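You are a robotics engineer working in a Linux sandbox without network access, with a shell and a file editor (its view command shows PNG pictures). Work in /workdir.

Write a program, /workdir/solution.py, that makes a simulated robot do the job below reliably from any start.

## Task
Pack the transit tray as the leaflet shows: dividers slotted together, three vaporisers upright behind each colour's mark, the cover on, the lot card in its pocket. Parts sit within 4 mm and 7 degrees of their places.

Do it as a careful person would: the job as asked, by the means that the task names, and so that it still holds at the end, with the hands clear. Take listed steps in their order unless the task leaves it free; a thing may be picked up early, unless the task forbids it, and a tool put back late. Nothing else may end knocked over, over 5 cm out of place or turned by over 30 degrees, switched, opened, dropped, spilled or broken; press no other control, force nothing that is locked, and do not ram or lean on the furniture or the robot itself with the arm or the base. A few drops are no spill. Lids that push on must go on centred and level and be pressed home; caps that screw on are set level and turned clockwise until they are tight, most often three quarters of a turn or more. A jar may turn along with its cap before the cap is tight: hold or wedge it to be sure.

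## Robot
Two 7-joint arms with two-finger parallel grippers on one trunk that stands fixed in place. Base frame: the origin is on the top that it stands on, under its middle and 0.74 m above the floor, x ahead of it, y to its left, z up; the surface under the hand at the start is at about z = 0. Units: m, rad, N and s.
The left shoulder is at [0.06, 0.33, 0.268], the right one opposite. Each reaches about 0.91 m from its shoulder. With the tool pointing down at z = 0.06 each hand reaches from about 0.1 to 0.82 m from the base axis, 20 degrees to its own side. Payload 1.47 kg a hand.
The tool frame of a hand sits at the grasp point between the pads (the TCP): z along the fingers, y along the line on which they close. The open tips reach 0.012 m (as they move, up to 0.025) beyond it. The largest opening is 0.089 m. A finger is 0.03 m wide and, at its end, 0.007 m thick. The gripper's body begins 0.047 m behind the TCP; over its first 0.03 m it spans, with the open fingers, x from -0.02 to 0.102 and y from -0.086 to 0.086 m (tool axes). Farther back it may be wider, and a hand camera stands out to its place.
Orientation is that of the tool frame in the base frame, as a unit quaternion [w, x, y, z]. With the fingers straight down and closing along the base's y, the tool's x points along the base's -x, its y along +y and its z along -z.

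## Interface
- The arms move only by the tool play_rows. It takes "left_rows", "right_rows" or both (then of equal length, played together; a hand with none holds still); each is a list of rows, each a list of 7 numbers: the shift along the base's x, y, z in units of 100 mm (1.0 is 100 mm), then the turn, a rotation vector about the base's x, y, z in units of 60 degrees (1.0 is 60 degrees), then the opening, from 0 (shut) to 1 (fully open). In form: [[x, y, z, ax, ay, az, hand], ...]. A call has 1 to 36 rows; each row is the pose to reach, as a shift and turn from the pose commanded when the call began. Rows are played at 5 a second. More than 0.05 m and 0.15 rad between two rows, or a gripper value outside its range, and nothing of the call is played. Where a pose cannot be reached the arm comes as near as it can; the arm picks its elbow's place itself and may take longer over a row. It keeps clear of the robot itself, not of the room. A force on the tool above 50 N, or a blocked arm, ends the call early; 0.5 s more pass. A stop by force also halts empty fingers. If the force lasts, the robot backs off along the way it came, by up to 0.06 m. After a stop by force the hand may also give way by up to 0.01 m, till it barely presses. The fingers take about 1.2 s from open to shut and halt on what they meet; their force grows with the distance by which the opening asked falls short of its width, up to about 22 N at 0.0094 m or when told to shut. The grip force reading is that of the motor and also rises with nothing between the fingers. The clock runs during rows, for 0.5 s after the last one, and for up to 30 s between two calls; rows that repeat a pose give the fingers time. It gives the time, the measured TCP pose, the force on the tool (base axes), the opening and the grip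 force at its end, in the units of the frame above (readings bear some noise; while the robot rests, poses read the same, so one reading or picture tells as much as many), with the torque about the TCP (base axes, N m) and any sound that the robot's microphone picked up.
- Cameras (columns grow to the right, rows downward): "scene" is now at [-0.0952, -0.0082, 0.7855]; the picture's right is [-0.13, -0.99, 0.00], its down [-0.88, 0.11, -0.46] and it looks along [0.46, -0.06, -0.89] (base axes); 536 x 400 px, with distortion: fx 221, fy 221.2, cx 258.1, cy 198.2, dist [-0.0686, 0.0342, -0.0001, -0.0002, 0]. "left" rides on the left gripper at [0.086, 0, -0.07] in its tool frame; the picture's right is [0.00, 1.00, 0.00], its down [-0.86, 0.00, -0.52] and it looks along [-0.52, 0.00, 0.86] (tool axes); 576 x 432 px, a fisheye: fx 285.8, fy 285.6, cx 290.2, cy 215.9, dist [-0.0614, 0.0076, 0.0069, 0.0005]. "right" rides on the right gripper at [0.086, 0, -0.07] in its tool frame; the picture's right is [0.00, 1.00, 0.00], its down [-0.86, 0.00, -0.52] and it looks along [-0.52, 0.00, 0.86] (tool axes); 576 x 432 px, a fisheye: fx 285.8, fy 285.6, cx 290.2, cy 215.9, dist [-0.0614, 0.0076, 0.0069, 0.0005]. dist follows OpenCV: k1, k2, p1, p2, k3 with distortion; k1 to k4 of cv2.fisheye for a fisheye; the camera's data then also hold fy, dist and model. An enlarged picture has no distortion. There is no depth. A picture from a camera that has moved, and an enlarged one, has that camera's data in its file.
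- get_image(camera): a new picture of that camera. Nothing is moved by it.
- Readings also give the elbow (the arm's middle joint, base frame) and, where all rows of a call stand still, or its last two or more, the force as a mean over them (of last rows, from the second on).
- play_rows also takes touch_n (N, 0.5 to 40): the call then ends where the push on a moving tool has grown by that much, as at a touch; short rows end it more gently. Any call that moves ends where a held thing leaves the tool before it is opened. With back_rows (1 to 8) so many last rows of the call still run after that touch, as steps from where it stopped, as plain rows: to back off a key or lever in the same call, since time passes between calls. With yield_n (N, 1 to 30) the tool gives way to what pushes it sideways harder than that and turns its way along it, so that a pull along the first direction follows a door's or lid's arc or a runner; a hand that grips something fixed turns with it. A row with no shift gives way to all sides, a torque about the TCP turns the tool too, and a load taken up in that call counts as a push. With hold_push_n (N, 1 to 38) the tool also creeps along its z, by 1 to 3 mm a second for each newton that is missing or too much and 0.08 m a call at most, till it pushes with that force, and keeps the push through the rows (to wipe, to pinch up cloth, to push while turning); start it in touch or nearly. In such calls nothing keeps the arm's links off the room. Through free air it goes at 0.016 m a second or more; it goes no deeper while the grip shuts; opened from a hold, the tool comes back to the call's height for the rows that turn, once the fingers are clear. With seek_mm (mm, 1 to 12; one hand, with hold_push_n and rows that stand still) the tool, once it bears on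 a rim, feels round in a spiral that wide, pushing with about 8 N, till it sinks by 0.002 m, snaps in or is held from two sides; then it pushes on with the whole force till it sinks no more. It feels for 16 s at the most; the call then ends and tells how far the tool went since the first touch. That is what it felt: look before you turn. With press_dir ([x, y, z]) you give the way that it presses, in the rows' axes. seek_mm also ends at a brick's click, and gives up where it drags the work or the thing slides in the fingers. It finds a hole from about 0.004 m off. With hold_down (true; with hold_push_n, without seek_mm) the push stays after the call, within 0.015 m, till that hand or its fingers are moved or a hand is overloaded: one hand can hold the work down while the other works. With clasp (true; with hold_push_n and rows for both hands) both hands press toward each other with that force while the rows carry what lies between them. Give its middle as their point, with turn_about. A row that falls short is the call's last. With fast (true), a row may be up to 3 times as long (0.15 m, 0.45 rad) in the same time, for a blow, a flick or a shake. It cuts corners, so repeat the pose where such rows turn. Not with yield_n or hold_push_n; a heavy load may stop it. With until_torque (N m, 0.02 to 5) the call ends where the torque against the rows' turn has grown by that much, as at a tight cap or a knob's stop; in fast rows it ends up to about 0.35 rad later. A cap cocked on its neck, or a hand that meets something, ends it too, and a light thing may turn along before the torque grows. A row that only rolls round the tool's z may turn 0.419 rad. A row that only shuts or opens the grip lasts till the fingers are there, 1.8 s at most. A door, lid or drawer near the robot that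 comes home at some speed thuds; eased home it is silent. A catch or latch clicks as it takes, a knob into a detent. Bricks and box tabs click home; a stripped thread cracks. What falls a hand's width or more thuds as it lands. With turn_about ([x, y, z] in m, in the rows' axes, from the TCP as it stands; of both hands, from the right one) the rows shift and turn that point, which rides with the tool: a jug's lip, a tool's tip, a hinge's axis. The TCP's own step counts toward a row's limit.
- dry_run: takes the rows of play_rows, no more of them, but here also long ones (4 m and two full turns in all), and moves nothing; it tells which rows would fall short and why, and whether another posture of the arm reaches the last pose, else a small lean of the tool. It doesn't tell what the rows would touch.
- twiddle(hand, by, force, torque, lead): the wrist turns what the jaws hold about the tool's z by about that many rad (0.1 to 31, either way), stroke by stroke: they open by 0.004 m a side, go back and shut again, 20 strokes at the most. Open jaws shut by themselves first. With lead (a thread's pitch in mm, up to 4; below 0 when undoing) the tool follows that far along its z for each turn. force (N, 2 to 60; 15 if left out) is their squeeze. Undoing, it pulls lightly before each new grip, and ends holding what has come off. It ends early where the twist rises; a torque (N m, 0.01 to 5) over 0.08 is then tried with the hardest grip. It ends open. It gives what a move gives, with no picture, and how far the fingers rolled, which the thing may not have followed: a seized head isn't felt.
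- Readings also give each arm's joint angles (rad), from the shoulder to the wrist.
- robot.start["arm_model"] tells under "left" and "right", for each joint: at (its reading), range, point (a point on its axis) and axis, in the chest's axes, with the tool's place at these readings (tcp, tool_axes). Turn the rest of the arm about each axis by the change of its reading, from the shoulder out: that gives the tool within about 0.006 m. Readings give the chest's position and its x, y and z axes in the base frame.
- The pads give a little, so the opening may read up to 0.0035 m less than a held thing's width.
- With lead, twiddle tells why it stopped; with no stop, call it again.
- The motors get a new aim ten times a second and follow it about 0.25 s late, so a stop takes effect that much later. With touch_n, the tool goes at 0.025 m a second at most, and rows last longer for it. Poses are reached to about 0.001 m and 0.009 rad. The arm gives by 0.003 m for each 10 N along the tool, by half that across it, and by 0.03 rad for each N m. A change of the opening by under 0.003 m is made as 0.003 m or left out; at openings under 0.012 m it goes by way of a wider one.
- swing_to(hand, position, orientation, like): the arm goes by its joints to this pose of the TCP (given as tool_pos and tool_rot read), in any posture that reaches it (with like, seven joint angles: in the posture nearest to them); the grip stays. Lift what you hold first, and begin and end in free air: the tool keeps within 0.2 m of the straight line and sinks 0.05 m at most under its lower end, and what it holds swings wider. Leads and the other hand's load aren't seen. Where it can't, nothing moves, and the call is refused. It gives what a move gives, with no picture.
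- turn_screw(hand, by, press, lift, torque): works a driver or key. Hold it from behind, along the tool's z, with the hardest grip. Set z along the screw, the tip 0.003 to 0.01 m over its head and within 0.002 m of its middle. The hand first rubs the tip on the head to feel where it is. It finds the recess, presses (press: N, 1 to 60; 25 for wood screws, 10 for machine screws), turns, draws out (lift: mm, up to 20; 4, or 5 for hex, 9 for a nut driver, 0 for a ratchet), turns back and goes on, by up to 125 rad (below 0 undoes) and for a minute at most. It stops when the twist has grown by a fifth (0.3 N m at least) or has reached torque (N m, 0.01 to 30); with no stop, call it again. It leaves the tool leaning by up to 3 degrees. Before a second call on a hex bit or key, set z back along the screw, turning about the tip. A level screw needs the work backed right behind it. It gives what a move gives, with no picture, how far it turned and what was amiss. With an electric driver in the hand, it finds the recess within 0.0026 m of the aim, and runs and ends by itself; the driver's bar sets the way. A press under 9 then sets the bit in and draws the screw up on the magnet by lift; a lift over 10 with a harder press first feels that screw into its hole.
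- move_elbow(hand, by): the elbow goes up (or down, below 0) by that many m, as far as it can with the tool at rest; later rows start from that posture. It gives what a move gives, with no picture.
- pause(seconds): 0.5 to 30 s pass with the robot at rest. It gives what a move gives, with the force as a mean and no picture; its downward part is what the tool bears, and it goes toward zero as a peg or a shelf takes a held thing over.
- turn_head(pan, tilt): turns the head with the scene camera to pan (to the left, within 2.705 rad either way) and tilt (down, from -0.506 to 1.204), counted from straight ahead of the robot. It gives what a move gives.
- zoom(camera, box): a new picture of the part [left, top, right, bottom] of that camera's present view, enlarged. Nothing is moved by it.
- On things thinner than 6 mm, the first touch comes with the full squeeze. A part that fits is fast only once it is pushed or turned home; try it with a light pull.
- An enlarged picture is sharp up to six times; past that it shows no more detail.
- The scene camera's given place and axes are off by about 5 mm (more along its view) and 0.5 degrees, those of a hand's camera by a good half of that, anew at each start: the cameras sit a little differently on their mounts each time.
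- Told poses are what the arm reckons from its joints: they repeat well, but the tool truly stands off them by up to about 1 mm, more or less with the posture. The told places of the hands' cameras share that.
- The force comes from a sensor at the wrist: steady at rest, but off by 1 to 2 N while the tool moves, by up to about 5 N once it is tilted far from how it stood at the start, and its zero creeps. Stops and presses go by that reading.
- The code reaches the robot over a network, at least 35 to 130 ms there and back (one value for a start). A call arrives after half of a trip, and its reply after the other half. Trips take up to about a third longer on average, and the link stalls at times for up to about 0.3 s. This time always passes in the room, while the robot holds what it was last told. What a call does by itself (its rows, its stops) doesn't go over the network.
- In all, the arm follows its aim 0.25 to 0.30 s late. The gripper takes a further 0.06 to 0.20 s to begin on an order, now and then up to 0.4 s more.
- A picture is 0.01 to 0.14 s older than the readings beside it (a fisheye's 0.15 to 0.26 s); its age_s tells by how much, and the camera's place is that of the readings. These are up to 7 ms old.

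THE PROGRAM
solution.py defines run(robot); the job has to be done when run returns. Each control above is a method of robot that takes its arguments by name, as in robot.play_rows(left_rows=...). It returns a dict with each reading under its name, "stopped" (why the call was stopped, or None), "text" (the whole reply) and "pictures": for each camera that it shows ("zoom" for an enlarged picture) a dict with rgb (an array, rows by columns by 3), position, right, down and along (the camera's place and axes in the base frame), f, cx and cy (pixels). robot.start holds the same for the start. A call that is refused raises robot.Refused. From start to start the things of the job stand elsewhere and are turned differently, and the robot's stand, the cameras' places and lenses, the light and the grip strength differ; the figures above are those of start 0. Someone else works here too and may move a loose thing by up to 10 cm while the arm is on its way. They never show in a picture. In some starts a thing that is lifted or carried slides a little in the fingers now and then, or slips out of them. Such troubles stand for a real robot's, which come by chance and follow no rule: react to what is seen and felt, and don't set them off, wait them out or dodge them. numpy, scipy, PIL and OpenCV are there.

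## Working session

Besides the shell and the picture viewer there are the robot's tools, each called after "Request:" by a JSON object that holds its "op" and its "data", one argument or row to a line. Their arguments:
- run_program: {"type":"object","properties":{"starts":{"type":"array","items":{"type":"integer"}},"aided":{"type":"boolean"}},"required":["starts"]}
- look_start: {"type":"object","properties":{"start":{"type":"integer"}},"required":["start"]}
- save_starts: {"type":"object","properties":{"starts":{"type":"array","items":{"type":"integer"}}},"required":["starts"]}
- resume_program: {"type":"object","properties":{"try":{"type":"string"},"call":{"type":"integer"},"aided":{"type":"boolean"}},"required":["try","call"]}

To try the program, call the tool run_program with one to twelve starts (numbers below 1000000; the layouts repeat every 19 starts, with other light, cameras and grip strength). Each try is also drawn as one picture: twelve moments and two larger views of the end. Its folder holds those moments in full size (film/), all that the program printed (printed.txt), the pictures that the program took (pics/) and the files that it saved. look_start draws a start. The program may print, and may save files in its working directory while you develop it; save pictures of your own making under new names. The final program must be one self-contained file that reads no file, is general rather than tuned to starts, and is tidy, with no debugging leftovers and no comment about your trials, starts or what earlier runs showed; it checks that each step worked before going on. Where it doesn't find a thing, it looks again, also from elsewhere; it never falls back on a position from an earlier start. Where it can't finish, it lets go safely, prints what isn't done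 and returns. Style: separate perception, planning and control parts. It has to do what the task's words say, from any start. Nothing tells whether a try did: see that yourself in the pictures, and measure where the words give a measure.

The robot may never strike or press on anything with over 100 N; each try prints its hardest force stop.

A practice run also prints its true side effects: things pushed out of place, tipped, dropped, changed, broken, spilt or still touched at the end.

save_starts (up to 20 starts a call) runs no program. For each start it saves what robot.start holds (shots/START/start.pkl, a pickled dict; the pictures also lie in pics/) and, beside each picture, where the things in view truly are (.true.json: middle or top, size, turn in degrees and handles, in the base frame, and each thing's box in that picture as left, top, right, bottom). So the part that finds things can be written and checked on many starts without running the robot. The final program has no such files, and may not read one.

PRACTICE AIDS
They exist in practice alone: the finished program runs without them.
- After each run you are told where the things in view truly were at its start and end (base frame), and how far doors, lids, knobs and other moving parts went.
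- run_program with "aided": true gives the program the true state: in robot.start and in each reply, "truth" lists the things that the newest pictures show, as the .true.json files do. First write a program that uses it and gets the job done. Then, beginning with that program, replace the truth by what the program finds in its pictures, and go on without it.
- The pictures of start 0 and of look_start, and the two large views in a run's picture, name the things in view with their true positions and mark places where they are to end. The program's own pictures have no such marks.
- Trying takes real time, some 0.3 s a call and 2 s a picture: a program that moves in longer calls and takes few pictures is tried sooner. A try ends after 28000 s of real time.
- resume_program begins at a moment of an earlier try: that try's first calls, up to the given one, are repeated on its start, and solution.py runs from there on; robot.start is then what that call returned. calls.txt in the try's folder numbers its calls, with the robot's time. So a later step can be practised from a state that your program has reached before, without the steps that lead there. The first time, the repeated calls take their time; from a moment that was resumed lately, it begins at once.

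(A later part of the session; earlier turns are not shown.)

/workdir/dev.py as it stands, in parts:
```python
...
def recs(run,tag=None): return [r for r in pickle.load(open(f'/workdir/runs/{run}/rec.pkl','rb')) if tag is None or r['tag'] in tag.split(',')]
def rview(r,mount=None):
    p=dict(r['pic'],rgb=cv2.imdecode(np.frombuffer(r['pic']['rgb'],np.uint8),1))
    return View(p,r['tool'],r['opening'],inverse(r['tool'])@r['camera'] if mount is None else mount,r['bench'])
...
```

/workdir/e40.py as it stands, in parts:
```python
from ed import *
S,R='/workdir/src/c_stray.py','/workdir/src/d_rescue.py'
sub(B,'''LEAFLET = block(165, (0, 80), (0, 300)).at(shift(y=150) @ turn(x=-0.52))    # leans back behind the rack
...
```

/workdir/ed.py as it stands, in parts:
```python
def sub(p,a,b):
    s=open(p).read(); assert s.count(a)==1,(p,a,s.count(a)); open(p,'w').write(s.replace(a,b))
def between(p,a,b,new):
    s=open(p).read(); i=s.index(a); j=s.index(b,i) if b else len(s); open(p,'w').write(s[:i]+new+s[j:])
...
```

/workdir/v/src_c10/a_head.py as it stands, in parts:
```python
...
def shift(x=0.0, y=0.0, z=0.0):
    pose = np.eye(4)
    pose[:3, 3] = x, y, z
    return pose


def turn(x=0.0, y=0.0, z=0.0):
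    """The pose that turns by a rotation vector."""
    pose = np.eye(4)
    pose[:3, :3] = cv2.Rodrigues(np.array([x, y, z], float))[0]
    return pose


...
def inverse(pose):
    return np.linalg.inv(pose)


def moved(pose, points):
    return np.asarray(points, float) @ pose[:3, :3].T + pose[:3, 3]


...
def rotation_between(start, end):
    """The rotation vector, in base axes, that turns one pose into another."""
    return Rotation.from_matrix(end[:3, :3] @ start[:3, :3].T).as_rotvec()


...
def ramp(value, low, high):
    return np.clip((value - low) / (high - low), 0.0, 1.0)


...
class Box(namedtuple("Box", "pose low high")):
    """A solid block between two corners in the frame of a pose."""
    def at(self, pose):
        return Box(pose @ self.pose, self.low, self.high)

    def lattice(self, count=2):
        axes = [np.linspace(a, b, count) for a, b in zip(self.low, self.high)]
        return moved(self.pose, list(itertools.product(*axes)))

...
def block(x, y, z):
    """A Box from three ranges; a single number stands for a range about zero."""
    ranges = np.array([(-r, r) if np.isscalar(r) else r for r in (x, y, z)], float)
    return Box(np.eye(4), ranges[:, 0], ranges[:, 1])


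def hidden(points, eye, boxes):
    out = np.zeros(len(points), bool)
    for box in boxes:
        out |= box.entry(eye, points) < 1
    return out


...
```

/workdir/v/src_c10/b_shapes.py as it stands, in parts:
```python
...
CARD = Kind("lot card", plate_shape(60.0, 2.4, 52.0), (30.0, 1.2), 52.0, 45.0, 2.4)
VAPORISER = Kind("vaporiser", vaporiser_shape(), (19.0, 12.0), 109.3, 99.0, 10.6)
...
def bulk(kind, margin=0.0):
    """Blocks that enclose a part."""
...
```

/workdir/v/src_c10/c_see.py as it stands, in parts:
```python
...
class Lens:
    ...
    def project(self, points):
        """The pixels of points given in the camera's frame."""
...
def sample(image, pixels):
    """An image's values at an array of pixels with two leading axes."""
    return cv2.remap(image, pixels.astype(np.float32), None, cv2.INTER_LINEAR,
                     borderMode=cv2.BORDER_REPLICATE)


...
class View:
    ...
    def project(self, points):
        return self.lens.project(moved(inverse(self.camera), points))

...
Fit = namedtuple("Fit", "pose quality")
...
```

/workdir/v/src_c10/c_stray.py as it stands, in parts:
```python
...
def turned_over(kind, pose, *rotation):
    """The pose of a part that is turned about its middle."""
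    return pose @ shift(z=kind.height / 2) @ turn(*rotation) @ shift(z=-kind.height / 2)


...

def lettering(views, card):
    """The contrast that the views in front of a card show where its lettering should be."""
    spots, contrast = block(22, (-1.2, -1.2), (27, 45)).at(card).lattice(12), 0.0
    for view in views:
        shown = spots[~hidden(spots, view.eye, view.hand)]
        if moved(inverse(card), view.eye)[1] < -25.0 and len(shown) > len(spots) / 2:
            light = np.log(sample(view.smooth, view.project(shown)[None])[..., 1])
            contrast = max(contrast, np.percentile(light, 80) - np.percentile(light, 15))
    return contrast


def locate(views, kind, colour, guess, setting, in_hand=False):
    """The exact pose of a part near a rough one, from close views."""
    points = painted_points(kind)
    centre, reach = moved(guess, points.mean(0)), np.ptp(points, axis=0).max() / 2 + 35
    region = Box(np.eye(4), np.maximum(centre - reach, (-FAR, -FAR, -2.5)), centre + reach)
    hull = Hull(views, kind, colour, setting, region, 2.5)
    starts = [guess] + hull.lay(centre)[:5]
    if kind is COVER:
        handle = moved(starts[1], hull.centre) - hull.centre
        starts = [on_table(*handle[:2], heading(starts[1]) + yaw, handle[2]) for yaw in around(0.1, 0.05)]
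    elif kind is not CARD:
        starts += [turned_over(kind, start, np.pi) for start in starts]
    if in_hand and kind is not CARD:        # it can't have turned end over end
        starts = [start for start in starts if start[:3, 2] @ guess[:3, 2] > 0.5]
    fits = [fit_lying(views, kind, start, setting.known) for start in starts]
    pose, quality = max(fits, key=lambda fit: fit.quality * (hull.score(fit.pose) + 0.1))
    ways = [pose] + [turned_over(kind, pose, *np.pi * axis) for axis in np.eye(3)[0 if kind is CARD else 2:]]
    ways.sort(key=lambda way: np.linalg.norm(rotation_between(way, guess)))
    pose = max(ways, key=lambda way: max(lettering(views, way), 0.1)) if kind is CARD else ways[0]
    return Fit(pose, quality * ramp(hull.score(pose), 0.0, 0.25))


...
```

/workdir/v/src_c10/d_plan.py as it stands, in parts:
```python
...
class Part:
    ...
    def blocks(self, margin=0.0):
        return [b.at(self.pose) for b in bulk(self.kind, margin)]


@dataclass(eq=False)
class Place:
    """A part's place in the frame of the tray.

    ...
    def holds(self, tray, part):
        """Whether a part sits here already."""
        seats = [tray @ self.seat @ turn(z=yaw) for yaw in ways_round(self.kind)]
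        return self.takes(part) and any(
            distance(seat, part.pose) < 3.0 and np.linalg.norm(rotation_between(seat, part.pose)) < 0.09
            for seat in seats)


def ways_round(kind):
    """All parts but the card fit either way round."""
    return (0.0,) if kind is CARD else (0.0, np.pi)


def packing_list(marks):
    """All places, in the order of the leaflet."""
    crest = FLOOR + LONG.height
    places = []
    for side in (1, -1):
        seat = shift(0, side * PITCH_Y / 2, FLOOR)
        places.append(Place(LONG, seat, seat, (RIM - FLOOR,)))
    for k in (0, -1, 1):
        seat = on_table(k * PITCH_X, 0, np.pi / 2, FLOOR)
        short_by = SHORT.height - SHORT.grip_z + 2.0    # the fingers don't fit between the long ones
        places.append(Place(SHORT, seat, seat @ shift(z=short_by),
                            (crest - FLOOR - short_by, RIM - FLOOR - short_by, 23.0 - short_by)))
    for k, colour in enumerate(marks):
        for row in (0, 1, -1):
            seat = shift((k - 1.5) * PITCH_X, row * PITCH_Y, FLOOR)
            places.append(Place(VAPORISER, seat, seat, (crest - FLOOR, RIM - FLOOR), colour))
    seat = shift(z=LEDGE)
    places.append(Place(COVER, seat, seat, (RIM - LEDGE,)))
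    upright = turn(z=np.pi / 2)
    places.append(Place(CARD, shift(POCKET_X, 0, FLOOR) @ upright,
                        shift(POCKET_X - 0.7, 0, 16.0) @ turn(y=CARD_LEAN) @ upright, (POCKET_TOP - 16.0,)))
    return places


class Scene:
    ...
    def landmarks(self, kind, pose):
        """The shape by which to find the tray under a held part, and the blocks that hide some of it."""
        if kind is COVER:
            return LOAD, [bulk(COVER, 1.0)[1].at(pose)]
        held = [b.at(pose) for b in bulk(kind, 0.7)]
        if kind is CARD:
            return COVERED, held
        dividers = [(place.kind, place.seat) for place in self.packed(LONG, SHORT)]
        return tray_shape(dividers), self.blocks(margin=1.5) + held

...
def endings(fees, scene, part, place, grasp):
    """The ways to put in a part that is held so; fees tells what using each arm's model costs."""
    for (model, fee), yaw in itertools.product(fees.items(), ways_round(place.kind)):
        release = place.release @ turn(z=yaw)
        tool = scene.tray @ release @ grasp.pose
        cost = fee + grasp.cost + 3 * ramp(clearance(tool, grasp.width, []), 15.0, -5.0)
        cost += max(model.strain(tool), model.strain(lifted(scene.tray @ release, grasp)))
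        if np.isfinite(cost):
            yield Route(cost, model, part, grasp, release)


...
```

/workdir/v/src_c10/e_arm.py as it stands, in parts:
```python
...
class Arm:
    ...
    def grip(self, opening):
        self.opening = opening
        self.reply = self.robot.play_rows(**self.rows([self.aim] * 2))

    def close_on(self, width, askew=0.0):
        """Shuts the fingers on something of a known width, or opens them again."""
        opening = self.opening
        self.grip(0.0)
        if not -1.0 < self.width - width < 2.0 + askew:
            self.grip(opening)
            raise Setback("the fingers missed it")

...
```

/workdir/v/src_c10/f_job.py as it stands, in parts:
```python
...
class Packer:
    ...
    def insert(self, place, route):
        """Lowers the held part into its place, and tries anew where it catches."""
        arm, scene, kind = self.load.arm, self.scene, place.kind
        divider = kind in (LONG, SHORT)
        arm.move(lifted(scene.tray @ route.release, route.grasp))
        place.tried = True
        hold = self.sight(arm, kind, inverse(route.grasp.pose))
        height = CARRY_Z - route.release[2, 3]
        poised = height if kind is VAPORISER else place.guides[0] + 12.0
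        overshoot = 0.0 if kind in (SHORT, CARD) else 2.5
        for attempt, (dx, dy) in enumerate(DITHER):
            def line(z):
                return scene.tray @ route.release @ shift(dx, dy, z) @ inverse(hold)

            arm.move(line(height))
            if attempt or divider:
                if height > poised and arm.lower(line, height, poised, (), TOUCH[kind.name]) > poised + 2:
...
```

```bash
cd /workdir; cut -c1-200 runs/035_start17/log.txt
```

```text
[ 408    0.0] [ 394.5 -160.2   25.5] 23.282355332633315
[ 418  751.1] TRY 0 44.0 0.0 short -0.48 False z 23.20 w 46.0 18.6 [-0.6 -0.3  0.1]
[ 422  759.6]     0 w 46.00 18.2 None
[ 425  766.5]     1 w 46.00 18.3 None
[ 428  773.4]     2 w 46.00 18.7 None
[ 431  780.2]     3 w 46.00 18.3 None
[ 434  787.1]     4 w 46.00 18.6 None
[ 437  794.1]     5 w 46.00 18.0 None
[ 437  794.1]   kept
[ 442  803.2] TRY 1 44.0 0.0 short -0.38 False z 23.30 w 46.0 16.1 [-0.7  0.   0.3]
[ 446  811.7]     0 w 46.00 16.3 None
[ 449  818.6]     1 w 46.00 15.9 None
[ 452  821.1] STOP play_rows stopped in row 4 (right hand): the held thing left the tool; the commanded pose is now the measured one
[ 452  821.1]     2 w 43.60 0.2 stopped in row 4 (right hand): the held thing left the tool; the commanded pose is now the measured one
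[ 452  821.1]   lost
[ 452  821.1] end; real 117 s
```

```bash
cd /workdir && python3 - <<'E'
from ed import *
S='/workdir/src/c_stray.py'
between(S,'def lettering(','def locate(','''def lettering(views, card):
    """The contrast that the views show where a card's lettering should be; both of its faces bear it."""
    contrast = 0.0
    for view, side in itertools.product(views, (-1, 1)):
        spots = block(22, 0, (27, 45)).at(card @ shift(y=side * CARD.half[1])).lattice(12)
        shown = spots[~hidden(spots, view.eye, view.hand)]
        if side * moved(inverse(card), view.eye)[1] > 25.0 and len(shown) > len(spots) / 2:
            light = np.log(sample(view.smooth, view.project(shown)[None])[..., 1])
            contrast = max(contrast, np.percentile(light, 80) - np.percentile(light, 15))
    return contrast


''')
between(S,"    ways = [pose] + [turned_over(kind, pose, *np.pi","    return Fit(pose, quality * ramp(hull","""    if kind is CARD:
        pose = max(pose, turned_over(kind, pose, np.pi), key=lambda way: lettering(views, way))
    pose = min(pose, pose @ turn(z=np.pi), key=lambda way: np.linalg.norm(rotation_between(way, guess)))
""")
sub(D,'''        seats = [tray @ self.seat @ turn(z=yaw) for yaw in ways_round(self.kind)]''','''        seats = [tray @ self.seat @ turn(z=yaw) for yaw in part.ways_round()]''')
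between(D,'def ways_round(','def packing_list(','')
sub(D,'''        return [b.at(self.pose) for b in bulk(self.kind, margin)]
''','''        return [b.at(self.pose) for b in bulk(self.kind, margin)]

    def ways_round(self):
        """All parts fit either way round; a card from the rack is put in with its front outwards."""
        return (0.0,) if self.kind is CARD and not self.stray else (0.0, np.pi)
''')
sub(D,'ways_round(place.kind)):','part.ways_round()):')
sub(F,"poised = height if kind is VAPORISER else place.guides[0] + 12.0","poised = height if kind in (VAPORISER, CARD) else place.guides[0] + 12.0")
sub(E,'''        opening = self.opening
        self.grip(0.0)
''','''        opening = self.opening
        self.grip(width - 2.2 if width > 40.0 else 0.0)     # gently on the edges of a plate
''')
E
./build.sh; grep -n "ways_round" src/*.py; cat t38.py; cat t39.py | head -30
```

```text
2575 solution.py
src/d_plan.py:20:    def ways_round(self):
src/d_plan.py:48:        seats = [tray @ self.seat @ turn(z=yaw) for yaw in part.ways_round()]
src/d_plan.py:315:    for (model, fee), yaw in itertools.product(fees.items(), part.ways_round()):
from dev import *
for a in sys.argv[1:]:
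    run,call=a.split('@');rr=[r for r in recs(run,'survey') if r['call']==int(call)]
    sc=rscene(rr[0]);views=[rview(r) for r in rr]
    for place in sc.lacking():
        t=time.time();g=spot_strays(views,place.kind,place.colour,sc.setting(place.kind,place.colour),sc.tray)
        print(a,place,'%.0fs'%(time.time()-t),[middle_of(place.kind,p).round().astype(int).tolist() for p in g],flush=True)
from dev import *
for a in sys.argv[1:]:
    run,call=a.split('@');rr=[r for r in recs(run,'seek') if r['call']==int(call)]
    r=rr[0];sc=rscene(r);V=[rview(x) for x in rr];kind=KINDS[r['kind']]
    for v,x in zip(V,rr): v.hand+=[Box(*b) for b in x['extra']]
    inhand=bool(r['extra']);S=Setting([],[]) if inhand else sc.setting(kind,r['colour'])
    f=locate(V,kind,r['colour'],r['guess'],S,inhand)
    pts=painted_points(kind);c=moved(r['guess'],pts.mean(0));reach=np.ptp(pts,axis=0).max()/2+35
    H=Hull(V,kind,r['colour'],S,Box(np.eye(4),np.maximum(c-reach,(-FAR,-FAR,-2.5)),c+reach),2.5)
    print(a,middle_of(kind,f.pose),f.pose[:3,2],'q %.2f hull %.2f edge %.2f'%(f.quality,H.score(f.pose),fit_lying(V,kind,f.pose,S.known).quality))
```

```bash
cd /workdir && python3 - <<'E'
from ed import *
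S='/workdir/src/c_stray.py'
between(S,"    if kind is CARD:\n        pose = max(pose, turned","    return Fit(pose, quality * ramp(hull","""    ways = [pose] + [turned_over(kind, pose, *np.pi * axis) for axis in np.eye(3)[0 if kind is CARD else 2:]]
    ways.sort(key=lambda way: np.linalg.norm(rotation_between(way, guess)))
    pose = max(ways, key=lambda way: max(round(lettering(views, way), 2), 0.1)) if kind is CARD else ways[0]
""")
E
./build.sh; cat > t50.py <<'E'
from dev import *
for run in sys.argv[1:]:
    R=[r for r in recs(run,'seek') if r['kind']=='lot card' and r['fit'][1]>0.4]
    for call in sorted({r['call'] for r in R}):
        rr=[r for r in R if r['call']==call];V=[rview(x) for x in rr]
        for v,x in zip(V,rr): v.hand+=[Box(*b) for b in x.get('extra',[])]
        p=rr[0]['fit'][0]
        print(run,call,['%.2f'%lettering(V,w) for w in [p]+[turned_over(CARD,p,*np.pi*a) for a in np.eye(3)[[2,0,1]]]],flush=True)
E
python3 t50.py 033_start109 033_start110 027_start15 027_start21 028_start3 028_start26
```

```text
2575 solution.py
033_start109 621 ['0.57', '0.57', '0.02', '0.02']
033_start109 686 ['0.63', '0.63', '0.04', '0.04']
033_start109 717 ['0.54', '0.54', '0.09', '0.09']
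033_start110 672 ['0.47', '0.47', '0.02', '0.02']
033_start110 738 ['0.51', '0.51', '0.02', '0.02']
033_start110 803 ['0.52', '0.52', '0.03', '0.03']
033_start110 832 ['0.40', '0.40', '0.10', '0.10']
033_start110 939 ['0.31', '0.31', '0.08', '0.08']
027_start15 1145 ['0.53', '0.53', '0.09', '0.09']
027_start15 1173 ['0.45', '0.45', '0.04', '0.04']
027_start15 1193 ['0.38', '0.38', '0.32', '0.32']
027_start21 1011 ['0.70', '0.70', '0.04', '0.04']
027_start21 1034 ['0.45', '0.45', '0.01', '0.01']
027_start21 1048 ['0.44', '0.44', '0.02', '0.02']
028_start3 1104 ['0.51', '0.51', '0.01', '0.01']
028_start3 1168 ['0.48', '0.48', '0.02', '0.02']
028_start3 1233 ['0.53', '0.53', '0.01', '0.01']
028_start3 1286 ['0.52', '0.52', '0.01', '0.01']
028_start3 1339 ['0.50', '0.50', '0.01', '0.01']
028_start3 1392 ['0.54', '0.54', '0.01', '0.01']
028_start3 1445 ['0.52', '0.52', '0.01', '0.01']
028_start26 1221 ['0.47', '0.47', '0.05', '0.05']
028_start26 1274 ['0.51', '0.51', '0.05', '0.05']
028_start26 1327 ['0.41', '0.41', '0.05', '0.05']
028_start26 1380 ['0.43', '0.43', '0.05', '0.05']
028_start26 1433 ['0.45', '0.45', '0.05', '0.05']
028_start26 1486 ['0.42', '0.42', '0.05', '0.05']
```

```bash
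cd /workdir && python3 - <<'E'
from ed import *
S='/workdir/src/c_stray.py'
sub(S,"    if in_hand and kind is not CARD:        # it can't","    if in_hand:         # it can't")
sub(S,"    pose = max(ways, key=lambda way: max(round(lettering(views, way), 2), 0.1)) if kind is CARD else ways[0]\n","    pose = max(ways, key=lambda way: round(lettering(views, way), 2)) if kind is CARD and not in_hand else ways[0]\n")
E
./build.sh; (python3 t39.py 033_start110@832 033_start110@939 027_start15@1193 & python3 t39.py 033_start109@717 027_start21@1034 027_start21@1048; wait); python3 t31.py 70 71 72 | cut -c1-150
```

```text
2575 solution.py
033_start109@717 [309.66  -0.94 308.39] [-0.   -0.82  0.57] q 1.00 hull 0.52 edge 1.00
027_start21@1034 [309.7  -15.14 296.97] [-0.01  0.7   0.72] q 0.88 hull 0.48 edge 0.89
027_start21@1048 [316.93 -14.02 300.45] [-0.34  0.61  0.71] q 0.99 hull 0.54 edge 0.99
033_start110@832 [310.84  -1.49 309.4 ] [ 0.   -0.81  0.59] q 0.99 hull 0.49 edge 0.99
033_start110@939 [ 421.01 -280.97   37.7 ] [ 0.12 -0.5   0.86] q 0.98 hull 0.65 edge 0.98
027_start15@1193 [308.94   7.01 337.69] [ 0.   -1.   -0.01] q 0.97 hull 0.50 edge 0.97
70 028_start16@182  long divider     [383. -13.  20.] up [ 0.   -1.    0.01] n=56 right w46 g46 c2.5 tilt 1 tips [81.  8. 23.] dir [0. 1. 0.] 1s
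71 028_start16@366  short divider    [408. -18.  27.] up [-0.   -0.08  1.  ] n=120 left w3 g3 c1.8 tilt 5 tips [ 0.  0. 29.] dir [ 0.  0. -1.] 2s
72 028_start17@235  short divider    [ 377. -277.   22.] up [ 0.11 -0.99 -0.03] n=10 right w46 g46 c5.1 tilt 7 tips [-39.   3.  23.] dir [0. 1. 0.] 1s
```

Request:
{"op": "run_program", "data": {
  "starts": [112,113,114,115,116,117,118,120,127,128,129,131]
}}

```text
start 112: the program ran to its end; ended at 993 s after 554 calls; force stops 0; side effects: none; picture: runs/036_start112/film.png
truly, at the start (base frame, m): transit tray middle [0.279, -0.306, 0.019], turned -98.0 degrees; long divider middle [0.382, -0.27, 0.027], turned -90.0 degrees; long divider middle [0.406, -0.27, 0.027], turned -90.0 degrees; short divider middle [0.43, -0.27, 0.027], turned -90.0 degrees; short divider middle [0.454, -0.27, 0.027], turned -90.0 degrees; short divider middle [0.478, -0.27, 0.027], turned -90.0 degrees; lot card middle [0.502, -0.27, 0.03], turned -90.0 degrees; pink vaporiser middle [0.497, -0.059, 0.055], turned -106.0 degrees; pink vaporiser middle [0.353, -0.047, 0.055], turned -77.0 degrees; pink vaporiser middle [0.124, 0.045, 0.055], turned -100.0 degrees; orange vaporiser middle [0.411, -0.025, 0.055], turned -119.0 degrees; orange vaporiser middle [0.104, -0.232, 0.055], turned -73.0 degrees; orange vaporiser middle [0.241, -0.072, 0.055], turned 175.0 degrees; white vaporiser middle [0.246, -0.151, 0.055], turned -52.0 degrees; white vaporiser middle [0.463, -0.171, 0.055], turned -87.0 degrees; white vaporiser middle [0.351, -0.11, 0.055], turned -105.0 degrees
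truly, at the end (base frame, m): transit tray middle [0.28, -0.307, 0.019], turned -99.0 degrees; long divider middle [0.296, -0.303, 0.027], turned -99.0 degrees; long divider middle [0.267, -0.298, 0.027], turned -99.0 degrees; short divider middle [0.282, -0.301, 0.027], turned -9.0 degrees; short divider middle [0.288, -0.258, 0.027], turned -9.0 degrees; short divider middle [0.275, -0.342, 0.027], turned 171.0 degrees; lot card middle [0.266, -0.402, 0.03], turned -9.0 degrees; pink vaporiser middle [0.318, -0.242, 0.059], turned -99.0 degrees; pink vaporiser middle [0.29, -0.237, 0.059], turned -99.0 degrees; pink vaporiser middle [0.262, -0.233, 0.059], turned -99.0 degrees; orange vaporiser middle [0.284, -0.279, 0.059], turned -99.0 degrees; orange vaporiser middle [0.256, -0.275, 0.059], turned -99.0 degrees; orange vaporiser middle [0.313, -0.284, 0.059], turned 81.0 degrees; white vaporiser middle [0.306, -0.325, 0.059], turned -99.0 degrees; white vaporiser middle [0.278, -0.322, 0.059], turned -99.0 degrees; white vaporiser middle [0.25, -0.317, 0.059], turned -99.0 degrees

start 113: the program ran to its end; ended at 1099 s after 608 calls; force stops 0; side effects: none; picture: runs/036_start113/film.png
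truly, at the start (base frame, m): transit tray middle [0.283, -0.096, 0.019], turned -87.0 degrees; long divider middle [0.379, -0.071, 0.027], turned -97.0 degrees; long divider middle [0.403, -0.073, 0.027], turned -97.0 degrees; short divider middle [0.427, -0.076, 0.027], turned -97.0 degrees; short divider middle [0.45, -0.079, 0.027], turned -97.0 degrees; short divider middle [0.474, -0.082, 0.027], turned -97.0 degrees; lot card middle [0.498, -0.085, 0.03], turned -97.0 degrees; pink vaporiser middle [0.439, 0.226, 0.055], turned -100.0 degrees; pink vaporiser middle [0.368, 0.155, 0.055], turned -94.0 degrees; pink vaporiser middle [0.091, 0.138, 0.055], turned -53.0 degrees; orange vaporiser middle [0.492, 0.122, 0.055], turned -91.0 degrees; orange vaporiser middle [0.219, 0.084, 0.055], turned -111.0 degrees; orange vaporiser middle [0.22, 0.149, 0.055], turned -90.0 degrees; white vaporiser middle [0.257, 0.202, 0.055], turned -90.0 degrees; white vaporiser middle [0.374, 0.056, 0.055], turned -87.0 degrees; white vaporiser middle [0.454, 0.014, 0.055], turned -102.0 degrees
truly, at the end (base frame, m): transit tray middle [0.284, -0.098, 0.019], turned -87.0 degrees; long divider middle [0.298, -0.09, 0.027], turned -87.0 degrees; long divider middle [0.27, -0.091, 0.027], turned -87.0 degrees; short divider middle [0.284, -0.091, 0.027], turned -178.0 degrees; short divider middle [0.282, -0.048, 0.027], turned 2.0 degrees; short divider middle [0.286, -0.133, 0.027], turned 3.0 degrees; lot card middle [0.288, -0.193, 0.03], turned 3.0 degrees; pink vaporiser middle [0.31, -0.026, 0.059], turned -87.0 degrees; pink vaporiser middle [0.281, -0.026, 0.059], turned -87.0 degrees; pink vaporiser middle [0.253, -0.028, 0.059], turned -87.0 degrees; orange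 vaporiser middle [0.256, -0.071, 0.059], turned -87.0 degrees; orange vaporiser middle [0.312, -0.069, 0.059], turned -88.0 degrees; orange vaporiser middle [0.284, -0.071, 0.059], turned -88.0 degrees; white vaporiser middle [0.257, -0.113, 0.059], turned -87.0 degrees; white vaporiser middle [0.286, -0.112, 0.059], turned -87.0 degrees; white vaporiser middle [0.314, -0.11, 0.059], turned -88.0 degrees
short divider: the left arm was held up: stopped in row 5 (left hand): the held thing left the tool; the commanded pose is now the measured one

start 114: the program ran to its end; ended at 998 s after 562 calls; force stops 0; side effects: none; picture: runs/036_start114/film.png
truly, at the start (base frame, m): transit tray middle [0.286, -0.069, 0.019], turned -87.0 degrees; long divider middle [0.379, -0.057, 0.027], turned -91.0 degrees; long divider middle [0.403, -0.057, 0.027], turned -91.0 degrees; short divider middle [0.427, -0.057, 0.027], turned -91.0 degrees; short divider middle [0.451, -0.057, 0.027], turned -91.0 degrees; short divider middle [0.475, -0.058, 0.027], turned -91.0 degrees; lot card middle [0.499, -0.058, 0.03], turned -91.0 degrees; pink vaporiser middle [0.5, 0.184, 0.055], turned -63.0 degrees; pink vaporiser middle [0.354, 0.175, 0.055], turned -67.0 degrees; pink vaporiser middle [0.12, 0.176, 0.055], turned -114.0 degrees; orange vaporiser middle [0.431, 0.159, 0.055], turned -120.0 degrees; orange vaporiser middle [0.13, 0.044, 0.055], turned -59.0 degrees; orange vaporiser middle [0.127, 0.111, 0.055], turned 14.0 degrees; white vaporiser middle [0.217, 0.146, 0.055], turned -90.0 degrees; white vaporiser middle [0.492, 0.028, 0.055], turned -108.0 degrees; white vaporiser middle [0.473, 0.094, 0.055], turned -88.0 degrees
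truly, at the end (base frame, m): transit tray middle [0.289, -0.071, 0.019], turned -87.0 degrees; long divider middle [0.303, -0.063, 0.027], turned -87.0 degrees; long divider middle [0.275, -0.065, 0.027], turned -87.0 degrees; short divider middle [0.289, -0.064, 0.027], turned 3.0 degrees; short divider middle [0.287, -0.021, 0.027], turned 3.0 degrees; short divider middle [0.291, -0.106, 0.027], turned 3.0 degrees; lot card middle [0.295, -0.166, 0.03], turned 3.0 degrees; pink vaporiser middle [0.315, 0.001, 0.059], turned 93.0 degrees; pink vaporiser middle [0.286, 0.0, 0.059], turned -87.0 degrees; pink vaporiser middle [0.258, -0.002, 0.059], turned -87.0 degrees; orange vaporiser middle [0.288, -0.043, 0.059], turned -87.0 degrees; orange vaporiser middle [0.317, -0.042, 0.059], turned -87.0 degrees; orange vaporiser middle [0.261, -0.045, 0.059], turned 93.0 degrees; white vaporiser middle [0.291, -0.086, 0.059], turned -87.0 degrees; white vaporiser middle [0.263, -0.087, 0.059], turned -87.0 degrees; white vaporiser middle [0.32, -0.084, 0.059], turned -87.0 degrees

start 115: the program ran to its end; ended at 1178 s after 700 calls; force stops 0; side effects: none; picture: runs/036_start115/film.png
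truly, at the start (base frame, m): transit tray middle [0.227, -0.054, 0.019], turned -101.0 degrees; long divider middle [0.332, -0.07, 0.027], turned -90.0 degrees; long divider middle [0.356, -0.07, 0.027], turned -90.0 degrees; short divider middle [0.38, -0.07, 0.027], turned -90.0 degrees; short divider middle [0.404, -0.07, 0.027], turned -90.0 degrees; short divider middle [0.428, -0.07, 0.027], turned -90.0 degrees; lot card middle [0.452, -0.07, 0.03], turned -90.0 degrees; pink vaporiser middle [0.403, 0.273, 0.055], turned -90.0 degrees; pink vaporiser middle [0.309, 0.175, 0.055], turned -96.0 degrees; pink vaporiser middle [0.083, 0.121, 0.055], turned -129.0 degrees; orange vaporiser middle [0.433, 0.101, 0.055], turned -61.0 degrees; orange vaporiser middle [0.202, 0.099, 0.055], turned -71.0 degrees; orange vaporiser middle [0.14, 0.168, 0.055], turned -87.0 degrees; white vaporiser middle [0.232, 0.18, 0.055], turned -94.0 degrees; white vaporiser middle [0.392, 0.027, 0.055], turned -77.0 degrees; white vaporiser middle [0.303, 0.117, 0.055], turned -96.0 degrees
truly, at the end (base frame, m): transit tray middle [0.229, -0.054, 0.019], turned -102.0 degrees; long divider middle [0.245, -0.05, 0.027], turned -102.0 degrees; long divider middle [0.217, -0.044, 0.027], turned -102.0 degrees; short divider middle [0.231, -0.048, 0.027], turned -12.0 degrees; short divider middle [0.24, -0.006, 0.027], turned -12.0 degrees; short divider middle [0.222, -0.089, 0.027], turned 168.0 degrees; lot card middle [0.209, -0.149, 0.03], turned -12.0 degrees; pink vaporiser middle [0.272, 0.008, 0.059], turned -102.0 degrees; pink vaporiser middle [0.244, 0.015, 0.059], turned -103.0 degrees; pink vaporiser middle [0.217, 0.022, 0.059], turned -103.0 degrees;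 orange vaporiser middle [0.235, -0.026, 0.059], turned -103.0 degrees; orange vaporiser middle [0.263, -0.033, 0.059], turned -102.0 degrees; orange vaporiser middle [0.207, -0.021, 0.059], turned -103.0 degrees; white vaporiser middle [0.198, -0.062, 0.059], turned -102.0 degrees; white vaporiser middle [0.225, -0.069, 0.059], turned -102.0 degrees; white vaporiser middle [0.253, -0.074, 0.059], turned -103.0 degrees
short divider: it does not go in
teal vaporiser: the left arm was held up: stopped in row 5 (left hand): the held thing left the tool; the commanded pose is now the measured one

start 116: the program ran to its end; ended at 992 s after 564 calls; force stops 0; side effects: none; picture: runs/036_start116/film.png
truly, at the start (base frame, m): transit tray middle [0.243, -0.058, 0.019], turned -78.0 degrees; long divider middle [0.37, -0.095, 0.027], turned -109.0 degrees; long divider middle [0.393, -0.102, 0.027], turned -109.0 degrees; short divider middle [0.416, -0.11, 0.027], turned -109.0 degrees; short divider middle [0.439, -0.118, 0.027], turned -109.0 degrees; short divider middle [0.461, -0.126, 0.027], turned -109.0 degrees; lot card middle [0.484, -0.133, 0.03], turned -109.0 degrees; pink vaporiser middle [0.502, 0.172, 0.055], turned -84.0 degrees; pink vaporiser middle [0.354, 0.162, 0.055], turned -52.0 degrees; pink vaporiser middle [0.192, 0.151, 0.055], turned 12.0 degrees; orange vaporiser middle [0.481, 0.11, 0.055], turned -71.0 degrees; orange vaporiser middle [0.13, 0.062, 0.055], turned -111.0 degrees; orange vaporiser middle [0.133, 0.169, 0.055], turned -101.0 degrees; white vaporiser middle [0.255, 0.17, 0.055], turned -100.0 degrees; white vaporiser middle [0.472, -0.008, 0.055], turned -53.0 degrees; white vaporiser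 middle [0.298, 0.168, 0.055], turned -87.0 degrees
truly, at the end (base frame, m): transit tray middle [0.243, -0.059, 0.019], turned -78.0 degrees; long divider middle [0.256, -0.049, 0.027], turned -78.0 degrees; long divider middle [0.228, -0.055, 0.027], turned -78.0 degrees; short divider middle [0.242, -0.052, 0.027], turned -168.0 degrees; short divider middle [0.233, -0.01, 0.027], turned 12.0 degrees; short divider middle [0.25, -0.094, 0.027], turned -168.0 degrees; lot card middle [0.263, -0.154, 0.03], turned 12.0 degrees; pink vaporiser middle [0.257, 0.016, 0.059], turned -78.0 degrees; pink vaporiser middle [0.229, 0.012, 0.059], turned -78.0 degrees; pink vaporiser middle [0.201, 0.004, 0.059], turned -79.0 degrees; orange vaporiser middle [0.266, -0.026, 0.059], turned -78.0 degrees; orange vaporiser middle [0.238, -0.032, 0.059], turned -78.0 degrees; orange vaporiser middle [0.21, -0.038, 0.059], turned -78.0 degrees; white vaporiser middle [0.219, -0.079, 0.059], turned -78.0 degrees; white vaporiser middle [0.246, -0.073, 0.059], turned -78.0 degrees; white vaporiser middle [0.274, -0.068, 0.059], turned -78.0 degrees

start 117: the program ran to its end; ended at 1074 s after 570 calls; force stops 0; side effects: none; picture: runs/036_start117/film.png
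truly, at the start (base frame, m): transit tray middle [0.241, -0.108, 0.019], turned 60.0 degrees; long divider middle [0.377, -0.137, 0.027], turned -80.0 degrees; long divider middle [0.4, -0.133, 0.027], turned -80.0 degrees; short divider middle [0.424, -0.128, 0.027], turned -80.0 degrees; short divider middle [0.447, -0.124, 0.027], turned -80.0 degrees; short divider middle [0.471, -0.12, 0.027], turned -80.0 degrees; lot card middle [0.495, -0.115, 0.03], turned -80.0 degrees; pink vaporiser middle [0.448, 0.269, 0.055], turned -124.0 degrees; pink vaporiser middle [0.367, 0.169, 0.055], turned -72.0 degrees; pink vaporiser middle [0.186, 0.211, 0.055], turned -117.0 degrees; orange vaporiser middle [0.434, 0.184, 0.055], turned -96.0 degrees; orange vaporiser middle [0.188, 0.12, 0.055], turned -74.0 degrees; orange vaporiser middle [0.22, 0.045, 0.055], turned -74.0 degrees; white vaporiser middle [0.27, 0.161, 0.055], turned -111.0 degrees; white vaporiser middle [0.357, 0.101, 0.055], turned -83.0 degrees; white vaporiser middle [0.407, 0.053, 0.055], turned -99.0 degrees
truly, at the end (base frame, m): transit tray middle [0.244, -0.113, 0.019], turned 58.0 degrees; long divider middle [0.228, -0.111, 0.027], turned -122.0 degrees; long divider middle [0.252, -0.126, 0.027], turned -122.0 degrees; short divider middle [0.24, -0.119, 0.027], turned -32.0 degrees; short divider middle [0.217, -0.155, 0.027], turned -32.0 degrees; short divider middle [0.262, -0.083, 0.027], turned -32.0 degrees; lot card middle [0.294, -0.031, 0.03], turned 148.0 degrees; pink vaporiser middle [0.182, -0.157, 0.059], turned -122.0 degrees; pink vaporiser middle [0.207, -0.173, 0.059], turned -122.0 degrees; pink vaporiser middle [0.23, -0.187, 0.059], turned 58.0 degrees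; orange vaporiser middle [0.228, -0.137, 0.059], turned -122.0 degrees; orange vaporiser middle [0.253, -0.152, 0.059], turned 58.0 degrees; orange vaporiser middle [0.205, -0.122, 0.059], turned 58.0 degrees; white vaporiser middle [0.275, -0.116, 0.059], turned -122.0 degrees; white vaporiser middle [0.227, -0.087, 0.059], turned -122.0 degrees; white vaporiser middle [0.252, -0.102, 0.059], turned -122.0 degrees

start 118: the program ran to its end; ended at 1318 s after 771 calls; force stops 0; side effects: none; picture: runs/036_start118/film.png
truly, at the start (base frame, m): transit tray middle [0.229, -0.043, 0.019], turned -93.0 degrees; long divider middle [0.327, -0.05, 0.027], turned -89.0 degrees; long divider middle [0.351, -0.049, 0.027], turned -89.0 degrees; short divider middle [0.375, -0.049, 0.027], turned -89.0 degrees; short divider middle [0.399, -0.048, 0.027], turned -89.0 degrees; short divider middle [0.423, -0.048, 0.027], turned -89.0 degrees; lot card middle [0.447, -0.048, 0.03], turned -89.0 degrees; pink vaporiser middle [0.388, 0.277, 0.055], turned 102.0 degrees; pink vaporiser middle [0.302, 0.22, 0.055], turned -90.0 degrees; pink vaporiser middle [0.118, 0.246, 0.055], turned -96.0 degrees; orange vaporiser middle [0.427, 0.09, 0.055], turned -121.0 degrees; orange vaporiser middle [0.095, 0.094, 0.055], turned -99.0 degrees; orange vaporiser middle [0.095, 0.15, 0.055], turned -96.0 degrees; white vaporiser middle [0.202, 0.226, 0.055], turned -95.0 degrees; white vaporiser middle [0.21, 0.125, 0.055], turned -85.0 degrees; white vaporiser middle [0.357, 0.115, 0.055], turned -60.0 degrees
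truly, at the end (base frame, m): transit tray middle [0.226, -0.045, 0.019], turned -93.0 degrees; long divider middle [0.24, -0.039, 0.027], turned -92.0 degrees; long divider middle [0.212, -0.038, 0.027], turned -93.0 degrees; short divider middle [0.226, -0.038, 0.027], turned 177.0 degrees; short divider middle [0.227, 0.004, 0.027], turned 177.0 degrees; short divider middle [0.224, -0.081, 0.027], turned 177.0 degrees; lot card middle [0.221, -0.14, 0.03], turned -3.0 degrees; pink vaporiser middle [0.257, 0.024, 0.059], turned 88.0 degrees; pink vaporiser middle [0.23, 0.025, 0.059], turned -92.0 degrees; pink vaporiser middle [0.2, 0.025, 0.059], turned -92.0 degrees; orange vaporiser middle [0.227, -0.017, 0.059], turned -93.0 degrees; orange vaporiser middle [0.255, -0.02, 0.059], turned -92.0 degrees; orange vaporiser middle [0.198, -0.017, 0.059], turned -92.0 degrees; white vaporiser middle [0.196, -0.058, 0.059], turned 88.0 degrees; white vaporiser middle [0.254, -0.062, 0.059], turned -92.0 degrees; white vaporiser middle [0.225, -0.061, 0.059], turned -92.0 degrees
long divider: the right arm was held up: stopped in row 5 (right hand): the held thing left the tool; the commanded pose is now the measured one
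pink vaporiser: the left arm was held up: stopped in row 5 (left hand): the held thing left the tool; the commanded pose is now the measured one
pink vaporiser: the right arm was held up: stopped in row 6 (right hand): the held thing left the tool; the commanded pose is now the measured one
pink vaporiser: the left arm was held up: stopped in row 5 (left hand): the held thing left the tool; the commanded pose is now the measured one
pink vaporiser: the left arm was held up: stopped in row 4 (left hand): the held thing left the tool; the commanded pose is now the measured one

start 120: the program ran to its end; ended at 1205 s after 677 calls; force stops 0; side effects: none; picture: runs/036_start120/film.png
truly, at the start (base frame, m): transit tray middle [0.26, -0.265, 0.019], turned -92.0 degrees; long divider middle [0.356, -0.257, 0.027], turned -98.0 degrees; long divider middle [0.38, -0.26, 0.027], turned -98.0 degrees; short divider middle [0.404, -0.263, 0.027], turned -98.0 degrees; short divider middle [0.428, -0.266, 0.027], turned -98.0 degrees; short divider middle [0.451, -0.269, 0.027], turned -98.0 degrees; lot card middle [0.475, -0.273, 0.03], turned -98.0 degrees; pink vaporiser middle [0.491, 0.031, 0.055], turned -105.0 degrees; pink vaporiser middle [0.351, -0.048, 0.055], turned -92.0 degrees; pink vaporiser middle [0.157, -0.102, 0.055], turned -68.0 degrees; orange vaporiser middle [0.419, -0.016, 0.055], turned -122.0 degrees; orange vaporiser middle [0.167, -0.158, 0.055], turned -88.0 degrees; orange vaporiser middle [0.222, -0.031, 0.055], turned -86.0 degrees; white vaporiser middle [0.216, -0.12, 0.055], turned -94.0 degrees; white vaporiser middle [0.436, -0.171, 0.055], turned -80.0 degrees; white vaporiser middle [0.425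, -0.082, 0.055], turned -75.0 degrees
truly, at the end (base frame, m): transit tray middle [0.262, -0.266, 0.019], turned -93.0 degrees; long divider middle [0.277, -0.26, 0.027], turned -93.0 degrees; long divider middle [0.249, -0.259, 0.027], turned -93.0 degrees; short divider middle [0.263, -0.259, 0.027], turned -3.0 degrees; short divider middle [0.265, -0.217, 0.027], turned -3.0 degrees; short divider middle [0.261, -0.302, 0.027], turned 177.0 degrees; lot card middle [0.257, -0.363, 0.03], turned -3.0 degrees; pink vaporiser middle [0.238, -0.194, 0.059], turned -94.0 degrees; pink vaporiser middle [0.295, -0.196, 0.059], turned -94.0 degrees; pink vaporiser middle [0.267, -0.195, 0.059], turned -93.0 degrees; orange vaporiser middle [0.292, -0.239, 0.059], turned -94.0 degrees; orange vaporiser middle [0.236, -0.237, 0.059], turned -93.0 degrees; orange vaporiser middle [0.264, -0.238, 0.059], turned -94.0 degrees; white vaporiser middle [0.233, -0.278, 0.059], turned -93.0 degrees; white vaporiser middle [0.262, -0.281, 0.059], turned -93.0 degrees; white vaporiser middle [0.291, -0.281, 0.059], turned -93.0 degrees
short divider: the right arm was held up: stopped in row 5 (right hand): the held thing left the tool; the commanded pose is now the measured one
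orange vaporiser: the right arm was held up: stopped in row 7 (right hand): the held thing left the tool; the commanded pose is now the measured one
teal vaporiser: the right arm was held up: stopped in row 5 (right hand): the held thing left the tool; the commanded pose is now the measured one

start 127: the program ran to its end; ended at 1401 s after 762 calls; force stops 0; side effects: none; picture: runs/036_start127/film.png
truly, at the start (base frame, m): transit tray middle [0.238, -0.25, 0.019], turned -87.0 degrees; long divider middle [0.372, -0.277, 0.027], turned -79.0 degrees; long divider middle [0.396, -0.272, 0.027], turned -79.0 degrees; short divider middle [0.419, -0.268, 0.027], turned -79.0 degrees; short divider middle [0.443, -0.263, 0.027], turned -79.0 degrees; short divider middle [0.467, -0.259, 0.027], turned -79.0 degrees; lot card middle [0.49, -0.254, 0.03], turned -79.0 degrees; pink vaporiser middle [0.512, 0.02, 0.055], turned -124.0 degrees; pink vaporiser middle [0.358, -0.025, 0.055], turned -80.0 degrees; pink vaporiser middle [0.253, 0.028, 0.055], turned -108.0 degrees; orange vaporiser middle [0.459, -0.027, 0.055], turned -104.0 degrees; orange vaporiser middle [0.227, -0.108, 0.055], turned -94.0 degrees; orange vaporiser middle [0.144, -0.049, 0.055], turned -107.0 degrees; white vaporiser middle [0.312, -0.019, 0.055], turned -91.0 degrees; white vaporiser middle [0.354, -0.143, 0.055], turned -59.0 degrees; white vaporiser middle [0.43, -0.141, 0.055], turned -80.0 degrees
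truly, at the end (base frame, m): transit tray middle [0.24, -0.251, 0.019], turned -87.0 degrees; long divider middle [0.254, -0.243, 0.027], turned -87.0 degrees; long divider middle [0.225, -0.244, 0.027], turned -87.0 degrees; short divider middle [0.24, -0.243, 0.027], turned 3.0 degrees; short divider middle [0.238, -0.201, 0.027], turned 3.0 degrees; short divider middle [0.242, -0.286, 0.027], turned -177.0 degrees; lot card middle [0.245, -0.347, 0.03], turned 3.0 degrees; pink vaporiser middle [0.264, -0.179, 0.059], turned -87.0 degrees; pink vaporiser middle [0.208, -0.181, 0.059], turned 93.0 degrees; pink vaporiser middle [0.235, -0.179, 0.059], turned -87.0 degrees; orange vaporiser middle [0.209, -0.222, 0.059], turned -87.0 degrees; orange vaporiser middle [0.237, -0.222, 0.059], turned -87.0 degrees; orange vaporiser middle [0.266, -0.219, 0.059], turned -87.0 degrees; white vaporiser middle [0.211, -0.265, 0.059], turned -87.0 degrees; white vaporiser middle [0.269, -0.262, 0.059], turned -87.0 degrees; white vaporiser middle [0.241, -0.266, 0.059], turned -87.0 degrees
short divider: the right arm was held up: stopped in row 5 (right hand): the held thing left the tool; the commanded pose is now the measured one
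short divider: it is not where it was
pink vaporiser: the right arm was held up: stopped in row 5 (right hand): the held thing left the tool; the commanded pose is now the measured one

start 128: the program ran to its end; ended at 1290 s after 725 calls; force stops 0; side effects: none; picture: runs/036_start128/film.png
truly, at the start (base frame, m): transit tray middle [0.242, -0.287, 0.019], turned -66.0 degrees; long divider middle [0.372, -0.29, 0.027], turned -90.0 degrees; long divider middle [0.396, -0.29, 0.027], turned -90.0 degrees; short divider middle [0.42, -0.29, 0.027], turned -90.0 degrees; short divider middle [0.444, -0.29, 0.027], turned -90.0 degrees; short divider middle [0.468, -0.29, 0.027], turned -90.0 degrees; lot card middle [0.492, -0.29, 0.03], turned -90.0 degrees; pink vaporiser middle [0.506, 0.008, 0.055], turned -111.0 degrees; pink vaporiser middle [0.378, -0.042, 0.055], turned -78.0 degrees; pink vaporiser middle [0.192, -0.046, 0.055], turned -130.0 degrees; orange vaporiser middle [0.471, -0.109, 0.055], turned -67.0 degrees; orange vaporiser middle [0.197, -0.116, 0.055], turned -116.0 degrees; orange vaporiser middle [0.253, -0.086, 0.055], turned -119.0 degrees; white vaporiser middle [0.308, -0.046, 0.055], turned -74.0 degrees; white vaporiser middle [0.451, -0.191, 0.055], turned -111.0 degrees; white vaporiser middle [0.409, -0.1, 0.055], turned -84.0 degrees
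truly, at the end (base frame, m): transit tray middle [0.244, -0.289, 0.019], turned -67.0 degrees; long divider middle [0.254, -0.277, 0.027], turned -67.0 degrees; long divider middle [0.228, -0.288, 0.027], turned -67.0 degrees; short divider middle [0.257, -0.321, 0.027], turned -157.0 degrees; lot card middle [0.281, -0.378, 0.03], turned 23.0 degrees; pink vaporiser middle [0.189, -0.235, 0.059], turned 113.0 degrees; pink vaporiser middle [0.217, -0.224, 0.059], turned -67.0 degrees; pink vaporiser middle [0.243, -0.213, 0.059], turned 113.0 degrees; orange vaporiser middle [0.259, -0.251, 0.059], turned -67.0 degrees; orange vaporiser middle [0.207, -0.274, 0.059], turned -67.0 degrees; orange vaporiser middle [0.233, -0.264, 0.059], turned -67.0 degrees; white vaporiser middle [0.275, -0.29, 0.059], turned -67.0 degrees; white vaporiser middle [0.224, -0.314, 0.059], turned -67.0 degrees; white vaporiser middle [0.249, -0.303, 0.059], turned -67.0 degrees; teal vaporiser middle [0.239, -0.351, 0.059], turned 113.0 degrees; teal vaporiser middle [0.267, -0.341, 0.059], turned -67.0 degrees
white vaporiser: the right arm was held up: stopped in row 5 (right hand): the held thing left the tool; the commanded pose is now the measured one
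teal vaporiser: the right arm was held up: stopped in row 5 (right hand): the held thing left the tool; the commanded pose is now the measured one
lot card: the right arm was held up: stopped in row 5 (right hand): the held thing left the tool; the commanded pose is now the measured one
lot card: the right arm was held up: stopped in row 4 (right hand): the held thing left the tool; the commanded pose is now the measured one

start 129: the program ran to its end; ended at 1083 s after 602 calls; force stops 0; side effects: none; picture: runs/036_start129/film.png
truly, at the start (base frame, m): transit tray middle [0.243, -0.296, 0.019], turned -106.0 degrees; long divider middle [0.369, -0.246, 0.027], turned -75.0 degrees; long divider middle [0.393, -0.24, 0.027], turned -75.0 degrees; short divider middle [0.416, -0.234, 0.027], turned -75.0 degrees; short divider middle [0.439, -0.227, 0.027], turned -75.0 degrees; short divider middle [0.462, -0.221, 0.027], turned -75.0 degrees; lot card middle [0.485, -0.215, 0.03], turned -75.0 degrees; pink vaporiser middle [0.452, 0.043, 0.055], turned -131.0 degrees; pink vaporiser middle [0.376, -0.036, 0.055], turned -84.0 degrees; pink vaporiser middle [0.138, 0.024, 0.055], turned -127.0 degrees; orange vaporiser middle [0.479, -0.084, 0.055], turned -66.0 degrees; orange vaporiser middle [0.216, -0.117, 0.055], turned -77.0 degrees; orange vaporiser middle [0.226, -0.026, 0.055], turned -88.0 degrees; white vaporiser middle [0.281, -0.042, 0.055], turned -100.0 degrees; white vaporiser middle [0.362, -0.11, 0.055], turned -69.0 degrees; white vaporiser middle [0.414, -0.115, 0.055], turned -83.0 degrees
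truly, at the end (base frame, m): transit tray middle [0.246, -0.298, 0.019], turned -106.0 degrees; long divider middle [0.262, -0.295, 0.027], turned -106.0 degrees; long divider middle [0.235, -0.287, 0.027], turned -106.0 degrees; short divider middle [0.26, -0.25, 0.027], turned -16.0 degrees; short divider middle [0.236, -0.332, 0.027], turned -16.0 degrees; lot card middle [0.22, -0.39, 0.03], turned -16.0 degrees; pink vaporiser middle [0.293, -0.238, 0.059], turned -106.0 degrees; pink vaporiser middle [0.266, -0.23, 0.059], turned -106.0 degrees; pink vaporiser middle [0.238, -0.222, 0.059], turned -107.0 degrees; orange vaporiser middle [0.282, -0.278, 0.059], turned -106.0 degrees; orange vaporiser middle [0.255, -0.271, 0.059], turned -106.0 degrees; orange vaporiser middle [0.227, -0.262, 0.059], turned -106.0 degrees; white vaporiser middle [0.215, -0.304, 0.059], turned -106.0 degrees; white vaporiser middle [0.242, -0.312, 0.059], turned -106.0 degrees; white vaporiser middle [0.269, -0.32, 0.059], turned -106.0 degrees; teal vaporiser middle [0.257, -0.36, 0.059], turned -106.0 degrees
lot card: the right arm was held up: stopped in row 5 (right hand): the held thing left the tool; the commanded pose is now the measured one

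start 131: the program ran to its end; ended at 1035 s after 549 calls; force stops 0; side effects: none; picture: runs/036_start131/film.png
truly, at the start (base frame, m): transit tray middle [0.279, -0.306, 0.019], turned -98.0 degrees; long divider middle [0.382, -0.27, 0.027], turned -90.0 degrees; long divider middle [0.406, -0.27, 0.027], turned -90.0 degrees; short divider middle [0.43, -0.27, 0.027], turned -90.0 degrees; short divider middle [0.454, -0.27, 0.027], turned -90.0 degrees; short divider middle [0.478, -0.27, 0.027], turned -90.0 degrees; lot card middle [0.502, -0.27, 0.03], turned -90.0 degrees; pink vaporiser middle [0.497, -0.059, 0.055], turned -106.0 degrees; pink vaporiser middle [0.353, -0.047, 0.055], turned -77.0 degrees; pink vaporiser middle [0.124, 0.045, 0.055], turned -100.0 degrees; orange vaporiser middle [0.411, -0.025, 0.055], turned -119.0 degrees; orange vaporiser middle [0.104, -0.232, 0.055], turned -73.0 degrees; orange vaporiser middle [0.241, -0.071, 0.055], turned 175.0 degrees; white vaporiser middle [0.246, -0.151, 0.055], turned -52.0 degrees; white vaporiser middle [0.463, -0.171, 0.055], turned -87.0 degrees; white vaporiser middle [0.351, -0.11, 0.055], turned -105.0 degrees
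truly, at the end (base frame, m): transit tray middle [0.283, -0.308, 0.019], turned -98.0 degrees; long divider middle [0.298, -0.303, 0.027], turned -98.0 degrees; long divider middle [0.27, -0.299, 0.027], turned -98.0 degrees; short divider middle [0.284, -0.301, 0.027], turned -8.0 degrees; short divider middle [0.29, -0.259, 0.027], turned -8.0 degrees; short divider middle [0.278, -0.343, 0.027], turned -8.0 degrees; lot card middle [0.27, -0.403, 0.03], turned -8.0 degrees; pink vaporiser middle [0.321, -0.242, 0.059], turned -98.0 degrees; pink vaporiser middle [0.292, -0.238, 0.059], turned -98.0 degrees; pink vaporiser middle [0.264, -0.234, 0.059], turned -98.0 degrees; orange vaporiser middle [0.286, -0.28, 0.059], turned -98.0 degrees; orange vaporiser middle [0.259, -0.276, 0.059], turned -98.0 degrees; orange vaporiser middle [0.314, -0.284, 0.059], turned 82.0 degrees; white vaporiser middle [0.28, -0.323, 0.059], turned -98.0 degrees; white vaporiser middle [0.31, -0.326, 0.059], turned -98.0 degrees; white vaporiser middle [0.253, -0.318, 0.059], turned -98.0 degrees
```

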